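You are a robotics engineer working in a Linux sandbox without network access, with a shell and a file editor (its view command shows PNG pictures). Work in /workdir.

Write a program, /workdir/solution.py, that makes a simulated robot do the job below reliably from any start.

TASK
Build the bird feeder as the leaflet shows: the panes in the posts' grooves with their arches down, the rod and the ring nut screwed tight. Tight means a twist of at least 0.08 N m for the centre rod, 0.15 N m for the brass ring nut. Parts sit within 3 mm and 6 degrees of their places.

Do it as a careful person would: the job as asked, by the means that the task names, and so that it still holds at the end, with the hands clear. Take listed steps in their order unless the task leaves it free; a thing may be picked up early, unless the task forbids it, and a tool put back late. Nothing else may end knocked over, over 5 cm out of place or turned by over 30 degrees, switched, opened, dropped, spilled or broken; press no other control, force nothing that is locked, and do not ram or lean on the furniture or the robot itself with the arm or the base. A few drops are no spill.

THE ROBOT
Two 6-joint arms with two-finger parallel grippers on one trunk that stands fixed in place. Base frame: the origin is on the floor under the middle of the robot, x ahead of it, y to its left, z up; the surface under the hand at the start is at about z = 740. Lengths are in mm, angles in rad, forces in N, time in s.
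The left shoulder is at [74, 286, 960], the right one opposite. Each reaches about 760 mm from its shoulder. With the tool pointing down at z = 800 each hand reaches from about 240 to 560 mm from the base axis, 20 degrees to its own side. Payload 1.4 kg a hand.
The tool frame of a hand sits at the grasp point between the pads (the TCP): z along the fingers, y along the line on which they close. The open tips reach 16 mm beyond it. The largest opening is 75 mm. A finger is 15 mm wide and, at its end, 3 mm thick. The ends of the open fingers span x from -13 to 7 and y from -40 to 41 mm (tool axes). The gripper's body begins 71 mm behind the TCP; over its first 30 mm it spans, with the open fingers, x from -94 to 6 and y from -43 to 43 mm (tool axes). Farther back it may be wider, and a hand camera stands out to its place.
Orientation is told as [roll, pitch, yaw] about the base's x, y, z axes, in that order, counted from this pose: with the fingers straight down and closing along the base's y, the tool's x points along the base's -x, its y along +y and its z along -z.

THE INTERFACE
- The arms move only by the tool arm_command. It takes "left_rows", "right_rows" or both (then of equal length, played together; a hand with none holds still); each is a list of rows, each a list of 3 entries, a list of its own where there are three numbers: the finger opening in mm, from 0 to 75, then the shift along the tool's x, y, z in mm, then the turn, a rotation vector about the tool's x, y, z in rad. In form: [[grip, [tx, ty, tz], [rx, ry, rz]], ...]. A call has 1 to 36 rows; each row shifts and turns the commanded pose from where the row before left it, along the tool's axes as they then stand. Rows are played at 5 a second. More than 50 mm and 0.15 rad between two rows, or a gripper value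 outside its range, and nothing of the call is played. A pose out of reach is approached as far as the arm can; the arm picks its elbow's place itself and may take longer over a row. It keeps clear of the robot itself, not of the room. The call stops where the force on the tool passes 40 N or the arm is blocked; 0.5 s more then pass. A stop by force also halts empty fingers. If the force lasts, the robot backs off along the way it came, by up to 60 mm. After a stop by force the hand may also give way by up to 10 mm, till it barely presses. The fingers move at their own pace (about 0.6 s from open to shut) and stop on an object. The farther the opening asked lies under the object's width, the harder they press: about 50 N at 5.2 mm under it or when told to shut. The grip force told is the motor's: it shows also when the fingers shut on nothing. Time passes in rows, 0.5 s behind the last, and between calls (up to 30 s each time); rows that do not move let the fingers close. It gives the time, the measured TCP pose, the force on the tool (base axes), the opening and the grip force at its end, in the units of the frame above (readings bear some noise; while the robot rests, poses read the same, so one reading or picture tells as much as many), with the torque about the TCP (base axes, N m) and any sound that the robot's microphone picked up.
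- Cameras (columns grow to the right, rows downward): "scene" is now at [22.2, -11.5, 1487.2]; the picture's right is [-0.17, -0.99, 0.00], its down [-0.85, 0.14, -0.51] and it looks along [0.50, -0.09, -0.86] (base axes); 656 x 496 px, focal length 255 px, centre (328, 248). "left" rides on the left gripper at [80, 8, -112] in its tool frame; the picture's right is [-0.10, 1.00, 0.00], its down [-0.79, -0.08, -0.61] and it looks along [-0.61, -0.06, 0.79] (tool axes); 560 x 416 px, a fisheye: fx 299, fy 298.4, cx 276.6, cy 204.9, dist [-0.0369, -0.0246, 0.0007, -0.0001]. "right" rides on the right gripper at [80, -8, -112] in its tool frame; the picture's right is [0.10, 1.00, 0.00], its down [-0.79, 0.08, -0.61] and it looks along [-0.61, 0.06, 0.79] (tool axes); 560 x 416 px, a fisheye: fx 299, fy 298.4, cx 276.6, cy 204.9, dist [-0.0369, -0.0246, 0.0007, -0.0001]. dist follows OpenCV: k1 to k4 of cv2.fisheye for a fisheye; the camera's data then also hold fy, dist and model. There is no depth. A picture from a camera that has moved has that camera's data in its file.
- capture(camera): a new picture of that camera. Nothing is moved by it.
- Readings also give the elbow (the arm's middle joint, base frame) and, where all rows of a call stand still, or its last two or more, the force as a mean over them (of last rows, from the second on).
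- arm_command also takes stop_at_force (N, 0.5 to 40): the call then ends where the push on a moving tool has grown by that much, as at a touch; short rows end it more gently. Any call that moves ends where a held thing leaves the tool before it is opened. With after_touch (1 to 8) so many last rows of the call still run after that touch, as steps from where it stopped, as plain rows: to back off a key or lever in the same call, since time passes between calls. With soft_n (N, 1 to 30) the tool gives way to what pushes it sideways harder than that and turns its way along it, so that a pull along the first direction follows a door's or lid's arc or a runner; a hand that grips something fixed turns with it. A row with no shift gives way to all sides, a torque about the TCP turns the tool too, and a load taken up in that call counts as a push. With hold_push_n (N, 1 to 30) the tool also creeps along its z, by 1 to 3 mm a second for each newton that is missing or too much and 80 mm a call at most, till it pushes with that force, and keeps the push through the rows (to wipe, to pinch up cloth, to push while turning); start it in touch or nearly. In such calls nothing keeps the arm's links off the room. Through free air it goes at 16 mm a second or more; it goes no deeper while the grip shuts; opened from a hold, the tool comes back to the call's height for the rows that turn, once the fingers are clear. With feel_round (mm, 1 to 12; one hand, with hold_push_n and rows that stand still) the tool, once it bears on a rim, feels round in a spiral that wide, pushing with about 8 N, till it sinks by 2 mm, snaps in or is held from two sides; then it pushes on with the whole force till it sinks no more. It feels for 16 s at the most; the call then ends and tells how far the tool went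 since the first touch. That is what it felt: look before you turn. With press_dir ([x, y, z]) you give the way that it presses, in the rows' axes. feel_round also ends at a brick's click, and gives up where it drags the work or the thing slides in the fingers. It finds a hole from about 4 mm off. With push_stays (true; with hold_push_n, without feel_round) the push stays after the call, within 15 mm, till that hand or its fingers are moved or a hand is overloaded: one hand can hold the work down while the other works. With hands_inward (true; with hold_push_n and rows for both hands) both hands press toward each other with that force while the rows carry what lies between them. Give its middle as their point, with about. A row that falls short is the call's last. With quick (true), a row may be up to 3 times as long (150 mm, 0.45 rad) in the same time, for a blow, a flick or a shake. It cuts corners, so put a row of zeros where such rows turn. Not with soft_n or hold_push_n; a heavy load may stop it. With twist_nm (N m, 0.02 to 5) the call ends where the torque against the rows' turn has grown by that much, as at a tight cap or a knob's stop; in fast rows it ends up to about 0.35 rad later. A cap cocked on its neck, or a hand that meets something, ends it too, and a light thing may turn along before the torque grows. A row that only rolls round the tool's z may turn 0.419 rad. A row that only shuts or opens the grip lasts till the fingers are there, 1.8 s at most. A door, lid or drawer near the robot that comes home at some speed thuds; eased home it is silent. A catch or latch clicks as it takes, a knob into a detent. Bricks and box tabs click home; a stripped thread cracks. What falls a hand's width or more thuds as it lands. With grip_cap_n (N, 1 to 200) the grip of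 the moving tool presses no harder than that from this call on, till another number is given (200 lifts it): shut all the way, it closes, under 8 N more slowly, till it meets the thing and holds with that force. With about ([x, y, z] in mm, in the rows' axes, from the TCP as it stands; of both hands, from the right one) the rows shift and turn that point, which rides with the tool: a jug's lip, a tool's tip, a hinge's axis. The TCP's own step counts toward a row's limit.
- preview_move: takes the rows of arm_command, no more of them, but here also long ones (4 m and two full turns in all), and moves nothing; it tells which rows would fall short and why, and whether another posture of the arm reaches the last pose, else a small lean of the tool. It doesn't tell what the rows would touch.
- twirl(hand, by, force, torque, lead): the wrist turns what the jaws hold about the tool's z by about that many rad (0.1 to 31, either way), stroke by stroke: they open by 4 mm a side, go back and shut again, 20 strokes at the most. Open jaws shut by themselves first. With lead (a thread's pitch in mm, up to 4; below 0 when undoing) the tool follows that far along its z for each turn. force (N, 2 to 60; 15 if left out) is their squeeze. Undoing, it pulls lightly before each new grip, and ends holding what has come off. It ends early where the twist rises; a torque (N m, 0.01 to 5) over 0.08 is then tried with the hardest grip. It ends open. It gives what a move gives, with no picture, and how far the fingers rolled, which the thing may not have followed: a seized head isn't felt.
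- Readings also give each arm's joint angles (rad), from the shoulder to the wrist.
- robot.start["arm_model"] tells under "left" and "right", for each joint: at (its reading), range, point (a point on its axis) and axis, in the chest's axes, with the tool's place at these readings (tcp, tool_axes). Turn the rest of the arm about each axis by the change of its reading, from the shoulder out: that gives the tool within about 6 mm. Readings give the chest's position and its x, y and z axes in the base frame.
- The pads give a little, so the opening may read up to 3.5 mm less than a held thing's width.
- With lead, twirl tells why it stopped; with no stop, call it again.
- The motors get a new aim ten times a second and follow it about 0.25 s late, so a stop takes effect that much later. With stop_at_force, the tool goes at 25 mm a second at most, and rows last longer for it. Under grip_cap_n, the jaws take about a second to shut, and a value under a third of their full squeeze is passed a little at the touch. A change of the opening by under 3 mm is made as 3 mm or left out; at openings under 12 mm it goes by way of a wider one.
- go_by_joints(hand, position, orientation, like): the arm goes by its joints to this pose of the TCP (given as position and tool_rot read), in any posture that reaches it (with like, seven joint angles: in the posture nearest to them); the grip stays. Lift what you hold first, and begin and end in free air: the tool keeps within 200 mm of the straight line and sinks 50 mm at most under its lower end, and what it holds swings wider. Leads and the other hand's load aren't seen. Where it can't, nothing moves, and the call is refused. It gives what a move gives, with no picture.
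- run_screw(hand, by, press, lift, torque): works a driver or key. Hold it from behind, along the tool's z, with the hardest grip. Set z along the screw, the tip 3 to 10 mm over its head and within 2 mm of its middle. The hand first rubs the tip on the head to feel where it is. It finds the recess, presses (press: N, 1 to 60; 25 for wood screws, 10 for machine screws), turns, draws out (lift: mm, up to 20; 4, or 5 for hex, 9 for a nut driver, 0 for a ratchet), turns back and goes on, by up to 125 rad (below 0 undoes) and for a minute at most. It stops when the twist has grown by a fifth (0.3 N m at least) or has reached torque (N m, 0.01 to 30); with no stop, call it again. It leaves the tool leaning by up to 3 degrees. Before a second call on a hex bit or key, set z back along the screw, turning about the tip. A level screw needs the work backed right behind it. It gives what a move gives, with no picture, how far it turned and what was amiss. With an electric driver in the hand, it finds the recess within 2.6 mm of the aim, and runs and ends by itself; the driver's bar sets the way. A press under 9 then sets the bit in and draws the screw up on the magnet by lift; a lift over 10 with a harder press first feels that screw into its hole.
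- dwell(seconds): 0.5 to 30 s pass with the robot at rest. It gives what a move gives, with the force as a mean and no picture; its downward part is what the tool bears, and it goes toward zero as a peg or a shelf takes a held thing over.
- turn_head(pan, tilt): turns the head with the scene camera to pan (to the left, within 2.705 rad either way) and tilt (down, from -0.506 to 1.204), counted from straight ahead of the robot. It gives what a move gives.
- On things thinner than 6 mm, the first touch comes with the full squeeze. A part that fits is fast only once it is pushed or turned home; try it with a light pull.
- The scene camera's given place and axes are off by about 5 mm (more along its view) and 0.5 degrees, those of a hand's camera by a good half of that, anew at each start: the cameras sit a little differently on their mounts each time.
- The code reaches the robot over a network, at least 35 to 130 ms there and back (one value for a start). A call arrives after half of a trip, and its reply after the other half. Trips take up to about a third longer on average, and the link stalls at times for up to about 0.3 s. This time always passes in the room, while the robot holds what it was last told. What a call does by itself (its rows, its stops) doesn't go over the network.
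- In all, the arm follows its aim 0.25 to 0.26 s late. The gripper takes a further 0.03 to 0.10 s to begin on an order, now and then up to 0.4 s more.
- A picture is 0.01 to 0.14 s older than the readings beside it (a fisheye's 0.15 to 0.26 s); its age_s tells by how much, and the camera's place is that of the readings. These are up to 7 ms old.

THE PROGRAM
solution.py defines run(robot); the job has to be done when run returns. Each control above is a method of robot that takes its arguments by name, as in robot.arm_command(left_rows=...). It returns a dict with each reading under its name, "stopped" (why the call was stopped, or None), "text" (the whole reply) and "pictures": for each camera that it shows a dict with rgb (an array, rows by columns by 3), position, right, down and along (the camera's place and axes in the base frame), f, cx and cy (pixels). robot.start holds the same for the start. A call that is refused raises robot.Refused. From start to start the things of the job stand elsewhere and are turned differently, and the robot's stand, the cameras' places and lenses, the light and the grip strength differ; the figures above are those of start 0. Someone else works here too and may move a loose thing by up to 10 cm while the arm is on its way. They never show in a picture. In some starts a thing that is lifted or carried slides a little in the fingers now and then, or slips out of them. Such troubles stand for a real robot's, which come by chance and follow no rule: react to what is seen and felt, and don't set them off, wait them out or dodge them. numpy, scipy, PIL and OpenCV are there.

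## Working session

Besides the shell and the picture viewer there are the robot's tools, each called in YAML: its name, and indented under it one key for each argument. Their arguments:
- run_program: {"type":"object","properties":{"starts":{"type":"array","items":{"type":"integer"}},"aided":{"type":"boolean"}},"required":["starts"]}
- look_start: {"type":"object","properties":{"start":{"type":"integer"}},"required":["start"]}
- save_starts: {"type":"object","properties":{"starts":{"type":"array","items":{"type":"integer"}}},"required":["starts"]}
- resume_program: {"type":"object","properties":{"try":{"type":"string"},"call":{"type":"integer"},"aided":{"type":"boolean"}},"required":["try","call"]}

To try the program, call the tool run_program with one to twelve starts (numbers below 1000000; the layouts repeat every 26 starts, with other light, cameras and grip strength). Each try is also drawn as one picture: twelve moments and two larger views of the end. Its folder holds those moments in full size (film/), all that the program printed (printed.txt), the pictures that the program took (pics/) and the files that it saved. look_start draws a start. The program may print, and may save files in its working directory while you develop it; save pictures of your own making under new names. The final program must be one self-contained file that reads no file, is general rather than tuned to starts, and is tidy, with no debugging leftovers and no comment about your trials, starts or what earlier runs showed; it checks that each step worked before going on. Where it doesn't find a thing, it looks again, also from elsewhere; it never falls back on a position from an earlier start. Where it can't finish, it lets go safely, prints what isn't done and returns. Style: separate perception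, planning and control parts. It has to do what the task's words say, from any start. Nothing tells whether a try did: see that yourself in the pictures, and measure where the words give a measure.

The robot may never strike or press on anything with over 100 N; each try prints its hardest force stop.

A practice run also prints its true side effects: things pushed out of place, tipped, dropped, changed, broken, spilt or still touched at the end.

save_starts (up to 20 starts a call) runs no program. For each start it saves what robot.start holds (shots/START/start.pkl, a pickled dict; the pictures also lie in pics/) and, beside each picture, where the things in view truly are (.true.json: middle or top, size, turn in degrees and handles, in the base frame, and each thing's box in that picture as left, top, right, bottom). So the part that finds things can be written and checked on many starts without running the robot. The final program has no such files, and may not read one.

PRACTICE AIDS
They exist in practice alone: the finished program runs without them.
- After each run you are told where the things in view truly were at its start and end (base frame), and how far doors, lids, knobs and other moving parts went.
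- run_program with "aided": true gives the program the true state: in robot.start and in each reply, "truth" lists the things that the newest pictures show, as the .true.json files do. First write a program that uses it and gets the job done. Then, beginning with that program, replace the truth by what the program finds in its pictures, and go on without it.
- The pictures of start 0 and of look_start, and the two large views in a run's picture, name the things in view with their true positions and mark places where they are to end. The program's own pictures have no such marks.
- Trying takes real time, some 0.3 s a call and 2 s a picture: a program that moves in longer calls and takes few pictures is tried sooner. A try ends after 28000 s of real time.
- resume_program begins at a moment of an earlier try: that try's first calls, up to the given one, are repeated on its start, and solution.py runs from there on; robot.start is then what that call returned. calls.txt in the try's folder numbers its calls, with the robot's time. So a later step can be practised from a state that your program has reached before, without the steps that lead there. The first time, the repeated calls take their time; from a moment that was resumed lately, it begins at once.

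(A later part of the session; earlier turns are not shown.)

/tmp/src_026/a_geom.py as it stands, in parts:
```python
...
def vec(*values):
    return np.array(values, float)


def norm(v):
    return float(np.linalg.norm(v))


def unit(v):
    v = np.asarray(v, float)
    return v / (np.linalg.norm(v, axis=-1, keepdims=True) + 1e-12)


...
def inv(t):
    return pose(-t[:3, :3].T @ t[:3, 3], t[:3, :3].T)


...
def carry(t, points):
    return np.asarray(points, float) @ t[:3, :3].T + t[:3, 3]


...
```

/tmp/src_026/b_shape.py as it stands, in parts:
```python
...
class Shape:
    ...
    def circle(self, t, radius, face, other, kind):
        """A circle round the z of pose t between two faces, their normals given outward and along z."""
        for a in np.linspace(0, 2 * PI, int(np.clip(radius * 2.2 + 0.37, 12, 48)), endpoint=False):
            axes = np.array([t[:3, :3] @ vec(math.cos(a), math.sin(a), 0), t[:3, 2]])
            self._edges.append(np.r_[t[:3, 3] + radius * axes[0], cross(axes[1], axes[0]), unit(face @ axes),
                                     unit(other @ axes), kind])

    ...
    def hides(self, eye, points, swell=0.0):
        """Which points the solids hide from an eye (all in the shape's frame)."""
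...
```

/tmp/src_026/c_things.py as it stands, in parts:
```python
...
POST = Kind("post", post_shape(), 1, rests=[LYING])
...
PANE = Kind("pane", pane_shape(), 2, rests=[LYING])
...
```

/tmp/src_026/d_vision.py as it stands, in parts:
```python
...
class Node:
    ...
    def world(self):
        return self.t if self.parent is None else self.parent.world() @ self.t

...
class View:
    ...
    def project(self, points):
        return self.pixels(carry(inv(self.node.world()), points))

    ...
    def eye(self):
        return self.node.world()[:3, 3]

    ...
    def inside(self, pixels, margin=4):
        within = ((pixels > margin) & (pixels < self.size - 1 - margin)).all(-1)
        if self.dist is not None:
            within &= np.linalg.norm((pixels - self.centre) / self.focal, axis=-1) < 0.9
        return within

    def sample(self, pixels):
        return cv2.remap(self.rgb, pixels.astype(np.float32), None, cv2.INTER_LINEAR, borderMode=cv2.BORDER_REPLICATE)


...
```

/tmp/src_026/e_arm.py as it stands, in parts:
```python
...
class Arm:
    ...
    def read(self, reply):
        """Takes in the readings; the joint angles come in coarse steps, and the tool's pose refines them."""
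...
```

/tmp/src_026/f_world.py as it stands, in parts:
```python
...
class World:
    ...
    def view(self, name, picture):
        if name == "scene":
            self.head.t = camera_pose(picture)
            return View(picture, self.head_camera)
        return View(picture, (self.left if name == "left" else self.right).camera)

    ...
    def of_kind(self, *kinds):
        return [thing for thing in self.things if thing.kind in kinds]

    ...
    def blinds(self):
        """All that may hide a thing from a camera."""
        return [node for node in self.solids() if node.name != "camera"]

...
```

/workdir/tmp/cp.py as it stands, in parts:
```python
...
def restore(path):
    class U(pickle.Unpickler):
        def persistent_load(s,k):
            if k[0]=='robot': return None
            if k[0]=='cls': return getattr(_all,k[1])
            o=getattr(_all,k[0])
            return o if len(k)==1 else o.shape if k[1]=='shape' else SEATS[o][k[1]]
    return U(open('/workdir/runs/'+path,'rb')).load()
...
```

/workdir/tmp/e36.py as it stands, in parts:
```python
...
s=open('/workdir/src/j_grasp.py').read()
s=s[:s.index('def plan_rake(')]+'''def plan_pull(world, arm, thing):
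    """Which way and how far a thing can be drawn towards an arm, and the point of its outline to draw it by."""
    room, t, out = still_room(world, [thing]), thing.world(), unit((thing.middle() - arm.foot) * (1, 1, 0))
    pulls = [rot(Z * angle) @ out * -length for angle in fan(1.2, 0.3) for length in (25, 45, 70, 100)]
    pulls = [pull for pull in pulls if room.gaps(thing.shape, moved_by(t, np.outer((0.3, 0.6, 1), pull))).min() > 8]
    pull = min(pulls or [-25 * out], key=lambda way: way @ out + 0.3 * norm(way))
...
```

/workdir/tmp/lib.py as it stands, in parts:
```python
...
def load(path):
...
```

View /workdir/tmp/o.png

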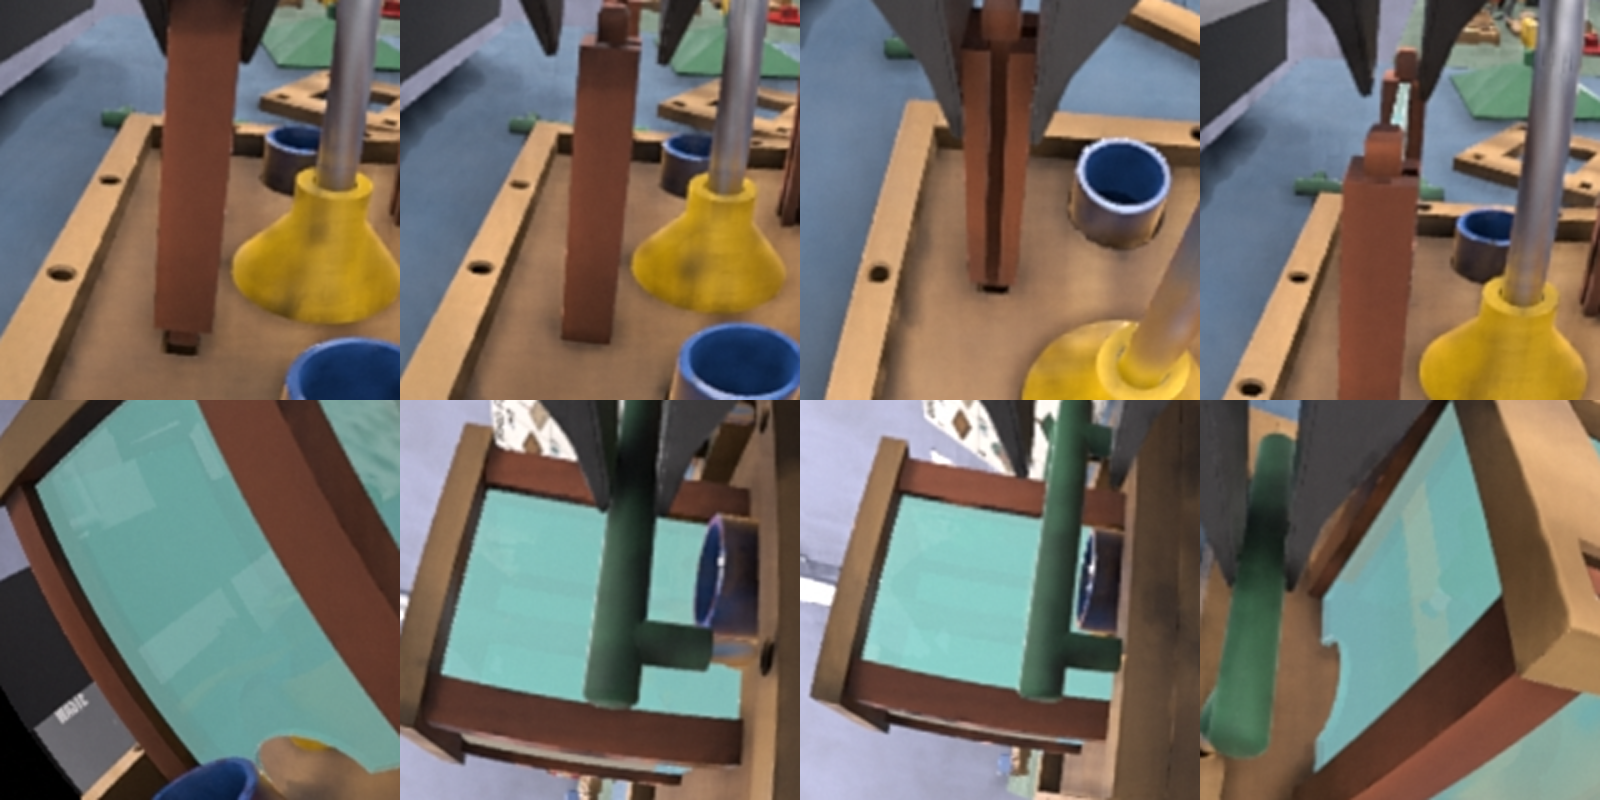

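```bash
cd /workdir/tmp; cat > q7.py <<'E'
from cp import *
ims=[]
def rect(v,T,u,w,o,ur,wr,s):
    a,b=np.meshgrid(np.arange(*ur,1/s),np.arange(wr[1],wr[0],-1/s)); P=carry(T,o+a[...,None]*u+b[...,None]*w)
    im=np.ascontiguousarray(v.sample(v.project(P))[...,::-1].astype(np.uint8))
    for x in np.arange(math.ceil(ur[0]/10)*10,ur[1],10):
        for z in np.arange(math.ceil(wr[0]/10)*10,wr[1],10): cv2.circle(im,(int((x-ur[0])*s),int((wr[1]-z)*s)),1,(0,0,255) if x and z else (0,255,255),-1)
    return im
A=[];B=[]
for run in ('026_start16','026_start17','026_start18'):
    cps=[l.split() for l in open(f'/workdir/runs/{run}/dev.txt') if 'CHECKPOINT' in l]; L=load(run)
    posts=[int(c[0]) for c in cps if c[-1]=='post']; panes=[int(c[0]) for c in cps if c[-1]=='pane']
    for cp in posts+panes:
        W=restore(f'{run}/cp{cp:04d}.pkl').world
        for i,(nm,kw,r,tag) in enumerate(L[:cp+30]):
            if 'left_position' in r and i>cp-40: W.read(r)
            if nm=='capture' and i>=cp-3 and kw['camera']!='scene':
                v=W.view(kw['camera'],r['pictures'][kw['camera']])
                for t in W.of_kind(POST,PANE):
                    if t.seat is None: continue
                    T=t.world(); e=carry(inv(T),v.eye())
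                    if t.kind is PANE and v.inside(v.project(carry(T,vec(0,0,10))),50):
                        d=e-(0,0,10); vis=not any(o.shape.hides(carry(inv(o.world()),v.eye()),carry(inv(o.world())@T,np.array([[x,0,8.] for x in(-20,0,20)])),0).any() for o in W.blinds() if o is not t)
                        if vis: A.append((norm(d)/abs(unit(d)[1]),run,cp,rect(v,T,X,Z,Y*1.5*np.sign(e[1]),(-45,45),(-5,35),4.4)))
                    if t.kind is POST and cp in posts and v.inside(v.project(carry(T,vec(0,0,50))),90):
                        d=e-(0,0,70)
                        for n,u in((X,Y),(Y,X)):
                            if d@n>0: B.append((norm(d)/(unit(d)@n)**2,run,cp,rect(v,T,u,Z,n*7.85,(-15,15),(-5,115),4.4)))
def top(A,n):
    A.sort(key=first); o=[];s=set()
    for a in A:
        if a[1:3] not in s: s.add(a[1:3]); o.append(a[3])
    return o[:n]
a=top(A,6); b=top(B,6); a=np.vstack([np.hstack(a[i:i+2]) for i in(0,2,4)]); b=np.hstack(b); h=min(len(a),len(b))
cv2.imwrite('o.png',np.hstack([a[:h],b[:h]]))
E
python3 q7.py
```

```text
(no output)
```

View /workdir/tmp/o.png

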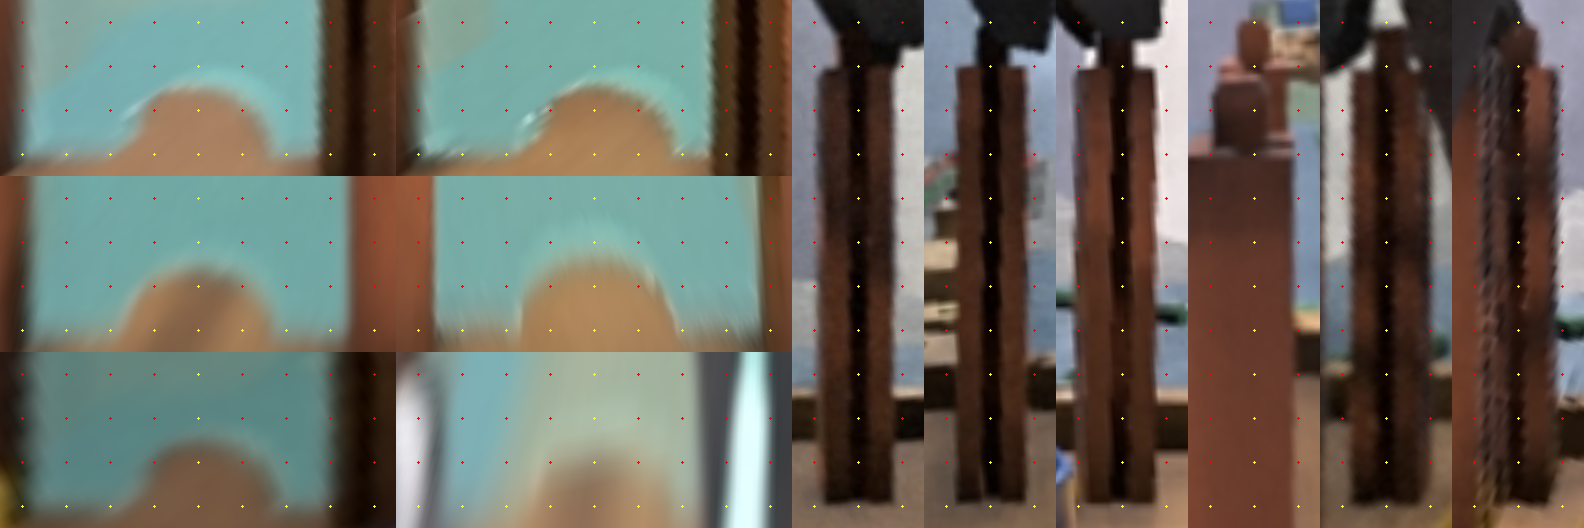

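```bash
cd /workdir; sed -n 60,160p src/b_shape.py; cat src/d_vision.py
```

```text
            self._edges.append(np.r_[t[:3, 3] + radius * axes[0], cross(axes[1], axes[0]), unit(face @ axes),
                                     unit(other @ axes), kind])

    def box(self, low, high, kind=None, pitch=4.0):
        self.solid(list(itertools.product(*zip(low, high))))
        if kind is not None:
            self.edges_of_box(low, high, kind, pitch)

    def edges_of_box(self, low, high, kind, pitch):
        ends = np.sort(np.array([low, high], float), 0)
        for i, j, k in ((0, 1, 2), (1, 2, 0), (2, 0, 1)):
            for sj, sk in itertools.product((0, 1), (0, 1)):
                a, b = ends.copy()
                a[j] = b[j] = ends[sj, j]
                a[k] = b[k] = ends[sk, k]
                self.line(a, b, np.eye(3)[j] * (2 * sj - 1), np.eye(3)[k] * (2 * sk - 1), kind, pitch)

    def cone(self, t, z0, r0, z1, r1, kind=SKIN, ends=(True, True)):
        """A cylinder or a frustum round the z of pose t."""
        a = np.linspace(0, 2 * PI, 12, endpoint=False)
        self.solid(carry(t, np.vstack([np.c_[r * np.cos(a), r * np.sin(a), np.full(12, z)]
                                       for z, r in ((z0, r0), (z1, r1))])))
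        if kind is None:
            return
        self.rounds.append((t, z0, r0, z1, r1, kind))
        for shown, z, r, face in zip(ends, (z0, z1), (r0, r1), (-1, 1)):
            if shown:
                self.circle(t @ shift(0, 0, z), r, (0, face), (1, (r0 - r1) / (z1 - z0)), kind)

    def done(self):
        self.edges = np.array(self._edges).reshape(-1, 13)
        corners = np.vstack([solid[1] for solid in self.solids])
        self.low, self.high = corners.min(0), corners.max(0)
        self.middle = (self.low + self.high) / 2
        self.radius = float(np.linalg.norm(corners - self.middle, axis=1).max())
        most = max(len(solid[0]) for solid in self.solids)
        self.planes = np.array([np.vstack([p] + [p[:1]] * (most - len(p))) for p, _, _ in self.solids])
        self.corners = corners
        return self

    def beads(self):
        """Small balls (x, y, z, radius) spread over the surface; they stand for the shape when it is moved."""
        beads = []
        for _, corners, grain in self.solids:
            points = [corners]
            for a, b, c in corners[ConvexHull(corners).simplices]:
                n = math.ceil(2 * max(norm(b - a), norm(c - a), norm(c - b)) / grain)
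                u, v = np.triu_indices(n + 1)
                points.append(a + np.outer(u / n, b - a) + np.outer(1 - v / n, c - a))
            points = np.vstack(points)
            points = points[np.unique(np.floor(points / grain), axis=0, return_index=True)[1]]
            beads.append(np.c_[points, np.full(len(points), 0.35 * grain)])
        return np.vstack(beads)

    def outline(self, eye):
        """The edges that face an eye: their points, the directions along, outward and off the surface, and kinds."""
        e = self.edges
        sight = unit(eye - e[:, :3])
        face, other = (e[:, 6:9] * sight).sum(1), (e[:, 9:12] * sight).sum(1)
        lit = e[:, 12:] <= BRINK
        shown = np.choose(np.minimum(e[:, 12], 2).astype(int), [face > 0.2, (face > 0.2) & (other < 0), face * other < 0])
        outward = unit(np.where(lit, e[:, 9:12] - e[:, 6:9] * (e[:, 6:9] * e[:, 9:12]).sum(1, keepdims=True),
                                e[:, 6:9] + e[:, 9:12]))
        rows = [np.c_[e[:, :6], outward, np.where(lit, 2 * e[:, 6:9], 0.3 * outward), e[:, 12]][shown]]
        for t, z0, r0, z1, r1, kind in self.rounds:
            x, y, z = carry(inv(t), eye)
            cosine = (r0 + (r1 - r0) * (z - z0) / (z1 - z0)) / (math.hypot(x, y) + 1e-9)
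            if abs(cosine) > 0.97:
                continue
            length = math.hypot(z1 - z0, r1 - r0)
            margin = min(0.3, 1.5 / length)
            s = np.linspace(margin, 1 - margin, max(2, round(length / 3)))[:, None]
            for side in (-1, 1):
                a = math.atan2(y, x) + side * math.acos(cosine)
                out = vec(math.cos(a), math.sin(a), 0)
                p0, p1 = carry(t, [out * r0 + Z * z0, out * r1 + Z * z1])
                out = unit(t[:3, :3] @ (out + Z * (r0 - r1) / (z1 - z0)))
                rest = np.r_[unit(p1 - p0), out, 0.3 * out, kind]
                rows.append(np.c_[p0 + s * (p1 - p0), np.tile(rest, (len(s), 1))])
        rows = np.vstack(rows)
        return rows[:, :3], rows[:, 3:6], rows[:, 6:9], rows[:, 9:12], rows[:, 12].astype(int)

    def hides(self, eye, points, swell=0.0):
        """Which points the solids hide from an eye (all in the shape's frame)."""
        normals, offsets = self.planes[..., :3], self.planes[..., 3]
        start = (normals @ eye + offsets - swell)[..., None]
        slope = normals @ (points - eye).T
        with np.errstate(divide="ignore", invalid="ignore"):
            s = -start / slope
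        enter = np.where(slope < 0, s, -np.inf).max(1)
        leave = np.where(slope >= 0, s, np.inf).min(1)
        return ((enter < leave) & (enter < 1) & (leave > 0)).any(0)

    def distance(self, points):
        """A lower bound of each point's distance from the solids (in the shape's frame)."""
        return (self.planes[..., :3] @ points.T + self.planes[..., 3:]).max(1).min(0)


# ======================================================================================================================
# Perception: pictures, edges and the fitting of poses
# ======================================================================================================================

class Node:
    """A pose that hangs on a parent's; with a shape it is a thing that can be seen and hit."""

    def __init__(self, t, parent=None, shape=None, name=""):
        self.t, self.parent, self.shape, self.name = t, parent, shape, name

    def world(self):
        return self.t if self.parent is None else self.parent.world() @ self.t

    def hangs_on(self, other):
        return self is other or (self.parent is not None and self.parent.hangs_on(other))


def relative(node, reference):
    """A node's pose in the frame of another, or of the room."""
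    return node.world() if reference is None else inv(reference.world()) @ node.world()


def camera_pose(picture):
    u, _, vt = np.linalg.svd(np.stack([picture["right"], picture["down"], picture["along"]], 1))
    return pose(picture["position"], u @ vt)


class View:
    """One picture and the camera's node (x right, y down, z along)."""

    def __init__(self, picture, node):
        self.node = node
        self.rgb = picture["rgb"].astype(np.float32)
        self.focal = vec(picture["f"], picture.get("fy", picture["f"]))
        self.centre = vec(picture["cx"], picture["cy"])
        self.dist = np.array(picture["dist"], float) if picture.get("model") == "fisheye" else None
        self.size = np.array(self.rgb.shape[1::-1])

    def _stretch(self, angle):
        a2, k = angle * angle, self.dist
        return 1 + a2 * (k[0] + a2 * (k[1] + a2 * (k[2] + a2 * k[3])))

    def pixels(self, c):
        """Where points, given in the camera's axes, show."""
        if self.dist is None:
            return c[..., :2] / np.maximum(c[..., 2:], 1e-3) * self.focal + self.centre
        r = np.hypot(c[..., :1], c[..., 1:2]) + 1e-9
        angle = np.minimum(np.arctan2(r, c[..., 2:]), 1.4)
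        return c[..., :2] * (angle * self._stretch(angle) / r) * self.focal + self.centre

    def project(self, points):
        return self.pixels(carry(inv(self.node.world()), points))

    def rays(self, pixels):
        xy = (np.asarray(pixels, float) - self.centre) / self.focal
        depth = np.ones_like(xy[..., :1])
        if self.dist is not None:
            r = np.linalg.norm(xy, axis=-1, keepdims=True) + 1e-9
            angle = r
            for _ in range(10):
                angle = r / self._stretch(angle)
            xy, depth = xy * np.sin(angle) / r, np.cos(angle)
        return unit(np.concatenate([xy, depth], -1)) @ self.node.world()[:3, :3].T

    def eye(self):
        return self.node.world()[:3, 3]

    def on_level(self, pixels, z):
        rays, eye = self.rays(pixels), self.eye()
        return eye + rays * (z - eye[2]) / np.minimum(rays[..., 2:], -1e-3)

    def inside(self, pixels, margin=4):
        within = ((pixels > margin) & (pixels < self.size - 1 - margin)).all(-1)
        if self.dist is not None:
            within &= np.linalg.norm((pixels - self.centre) / self.focal, axis=-1) < 0.9
        return within

    def sample(self, pixels):
        return cv2.remap(self.rgb, pixels.astype(np.float32), None, cv2.INTER_LINEAR, borderMode=cv2.BORDER_REPLICATE)


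def likeness(rgb, colour):
    """A value that is higher on a thing of this colour than on what may lie behind it."""
    r, g, b = np.moveaxis(np.log(rgb + 12.0), -1, 0)
    if colour in ("wood", "copper"):
        return r - b
    if colour == "red":
        return 2 * (r - g)
    if colour == "green":
        return 2 * g - r - b - np.abs(r - b) * 0.5
    if colour == "glass":
        return 2 * (g - r) - 2 * np.maximum(b - g, 0)
    if colour in ("yellow", "brass"):
        return (r + g) / 2 - b
    if colour == "blue":
        return b - r
    return -(r + g + b) / 3


class Trace:
    """The visible edge points of one thing in one view, and the edges that the picture has near them.

    An outline in front of another thing of the same colour counts as not visible.
    """

    def __init__(self, view, thing, others):
        self.view, self.thing = view, thing
        t, eye = thing.world(), view.eye()
        points, along, outward, off, kind = thing.shape.outline(carry(inv(t), eye))
        world = carry(t, points)
        pixels = view.project(world)
        tangent = view.project(world + along @ t[:3, :3].T) - pixels
        out = view.project(world + outward @ t[:3, :3].T) - pixels
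        normal = unit(tangent[:, ::-1] * (1, -1))
        normal *= np.where((normal * out).sum(1) < 0, -1, 1)[:, None]
        scale = view.focal[0] / np.linalg.norm(world - eye, axis=1)
        keep = view.inside(pixels) & (np.linalg.norm(tangent, axis=1) > 0.25 * scale)
        lifted = world + unit(eye - world) * 1.2 + off @ t[:3, :3].T
        beyond = np.where(kind[:, None] == SKIN, eye + 3 * (world - eye), lifted)
        for other in others:
            back = inv(other.world())
            alike = other is not thing and other.shape.colour == thing.shape.colour
            ends = carry(back, (beyond if alike else lifted)[keep])
            if keep.any() and in_front(other.shape, carry(back, eye), ends):
                keep[keep] = ~other.shape.hides(carry(back, eye), ends, 0.0 if other is thing else 1.0)
        self.points, self.kind, self.normal, self.pixels = points[keep], kind[keep], normal[keep], pixels[keep]
        self.found, self.strength = self.pixels.copy(), np.zeros(len(self.points))

    def responses(self, reach):
        """How much each place on each point's normal, in half pixels, looks like that point's edge."""
        s = np.arange(-2 * reach - 6, 2 * reach + 7) / 2
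        rgb = self.view.sample(self.pixels[:, None] + s[None, :, None] * self.normal[:, None])
        change = rgb[:, 4:-8] - rgb[:, 8:-4]
        contrast = np.sqrt((change ** 2).mean(2))
        like = likeness(rgb, self.thing.shape.colour)
        agrees = np.clip((like[:, 2:-10] - like[:, 10:-2]) / 0.2, 0, 1)
        lit = change[..., 0] if self.thing.shape.colour == "wood" else change.mean(2)
        kind = self.kind[:, None]
        slope = np.where(kind <= BRINK, np.maximum(lit, 0), contrast)
        return s[6:-6], slope, slope / (slope + 15) * np.where(kind == SKIN, agrees, 1)

    def search(self, reach):
        if not len(self.points):
            return
        s, slope, score = self.responses(reach)
        peak = (slope[:, 1:-1] >= slope[:, :-2]) & (slope[:, 1:-1] > slope[:, 2:]) & (slope[:, 1:-1] > 5)
        score = score[:, 1:-1] * peak
        best = (score * np.exp(-0.7 * (s[1:-1] / reach) ** 2)).argmax(1)
        rows = np.arange(len(best))
        a, b, c = (slope[rows, best + k] for k in range(3))
        at = s[best + 1] + np.clip(0.25 * (a - c) / np.minimum(a - 2 * b + c, -1e-6), -0.25, 0.25)
        self.found = self.pixels + at[:, None] * self.normal
        self.strength = np.where(score[rows, best] > 0.2, score[rows, best], 0)

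    def misfit(self):
        now = self.view.project(carry(self.thing.world(), self.points))
        return ((self.found - now) * self.normal).sum(1)

    def hits(self):
        return (np.abs(self.misfit()) < 1) & (self.strength > 0)

    def share(self):
        """The share of the visible edge points that have an edge at their place; a few points count for less."""
        return float(self.hits().sum()) / (len(self.points) + 6)

    def fair_share(self):
        """That share with each direction counting alike, so that a long thing's ends tell as much as its sides."""
        weights = 1 / (8 + ((self.normal @ self.normal.T) ** 16).sum(1))
        return float(weights @ self.hits()) / (weights.sum() + 0.2)

    def gradient(self):
        """The world points and how their misfit falls as they move."""
        world = carry(self.thing.world(), self.points)
        moved = self.view.project(world[:, None] + np.vstack([np.zeros(3), 0.1 * np.eye(3)]))
        return world, ((moved[:, 1:] - moved[:, :1]) * self.normal[:, None]).sum(2) / 0.1


def in_front(shape, eye, points):
    """Whether a shape's bounding ball meets any line of sight."""
    sight = points - eye
    s = np.clip(sight @ (shape.middle - eye) / (sight ** 2).sum(1), 0, 1)
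    return bool((np.linalg.norm(eye + s[:, None] * sight - shape.middle, axis=1) < shape.radius + 2).any())


class Belief:
    """What is known of a thing's pose beforehand: its present value, and the covariance in its own axes."""

    def __init__(self, thing, covariance):
        self.mean, self.covariance, self.weight = thing.t.copy(), covariance, np.linalg.inv(covariance)


def adjust(trace, belief, tolerance, rounds):
    """Moves a thing till its edge points lie on the edges found."""
    thing = trace.thing
    for _ in range(rounds if len(trace.points) else 0):
        misfit, (world, gradient), t = trace.misfit(), trace.gradient(), thing.world()
        weight = trace.strength * np.maximum(1 - (misfit / tolerance) ** 2, 0) ** 2 / max(0.3 * tolerance, 0.5) ** 2
        jacobian = np.c_[gradient @ t[:3, :3], cross(world - t[:3, 3], gradient) @ t[:3, :3]]
        belief.covariance = np.linalg.inv(jacobian.T @ (jacobian * weight[:, None]) + belief.weight)
        pull = jacobian.T @ (weight * misfit) - belief.weight @ offset(belief.mean, thing.t)
        thing.t = thing.t @ step(belief.covariance @ pull)


def fit(view, thing, belief, others, reaches):
    """Fits a thing to a view, searching ever nearer; gives the last trace."""
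    for reach in reaches:
        trace = Trace(view, thing, others)
        trace.search(reach)
        adjust(trace, belief, 1.2 * reach, 2)
        adjust(trace, belief, max(0.6 * reach, 1.3), 2)
    return trace


def slide_into_place(view, thing, belief, others, reach, turns):
    """A first, coarse fit: the thing is moved by the slide and turn in the picture that lay it best on edges."""
    trace = Trace(view, thing, others)
    if len(trace.points) < 8:
        return
    swing = (trace.pixels - trace.pixels.mean(0))[:, ::-1] * (-1, 1)
    lever = (swing * trace.normal).sum(1)
    wide = int(1.42 * reach + np.abs(lever).max() * max(turns) + 2)
    score = cv2.blur(cv2.dilate(trace.responses(wide)[2].astype(np.float32), np.ones((1, 3), np.uint8)), (5, 1))
    slides = np.array(list(itertools.product(np.arange(-reach, reach + 0.1, max(1.0, reach / 14)), repeat=2)))
    rows = np.arange(0, len(lever), len(lever) // 300 + 1)
    totals = [score[rows, np.rint(2 * (slides @ trace.normal[rows].T + angle * lever[rows] + wide)).astype(int)].mean(1)
              for angle in turns] * (1 - 0.1 * (slides ** 2).sum(1) / reach ** 2)
    i, j = np.unravel_index(totals.argmax(), totals.shape)
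    trace.found, trace.strength[:] = trace.pixels + slides[j] + turns[i] * swing, 100.0
    adjust(trace, belief, 4.0 * reach + 20, 3)
```

```bash
cd /workdir; ls; wc -l src/*; ls runs | tail -20; diff -r src /tmp/src_026 && echo same
```

```text
build.py
pics
runs
shots
solution.py
src
start0
tmp
   151 src/a_geom.py
   156 src/b_shape.py
    54 src/c_robot.py
   310 src/c_things.py
   231 src/d_vision.py
   180 src/e_arm.py
   224 src/f_world.py
   263 src/g_find.py
   216 src/i_route.py
   305 src/j_grasp.py
    69 src/k_site.py
   115 src/m_drive.py
   201 src/n_skills.py
   305 src/o_fit.py
   169 src/p_job.py
  2949 total
025_start2
025_start3
025_start4
025_start5
025_start6
025_start7
025_start8
025_start9
026_start13
026_start14
026_start15
026_start16
026_start17
026_start18
026_start19
026_start28
026_start29
026_start36
026_start37
026_start38
same
```

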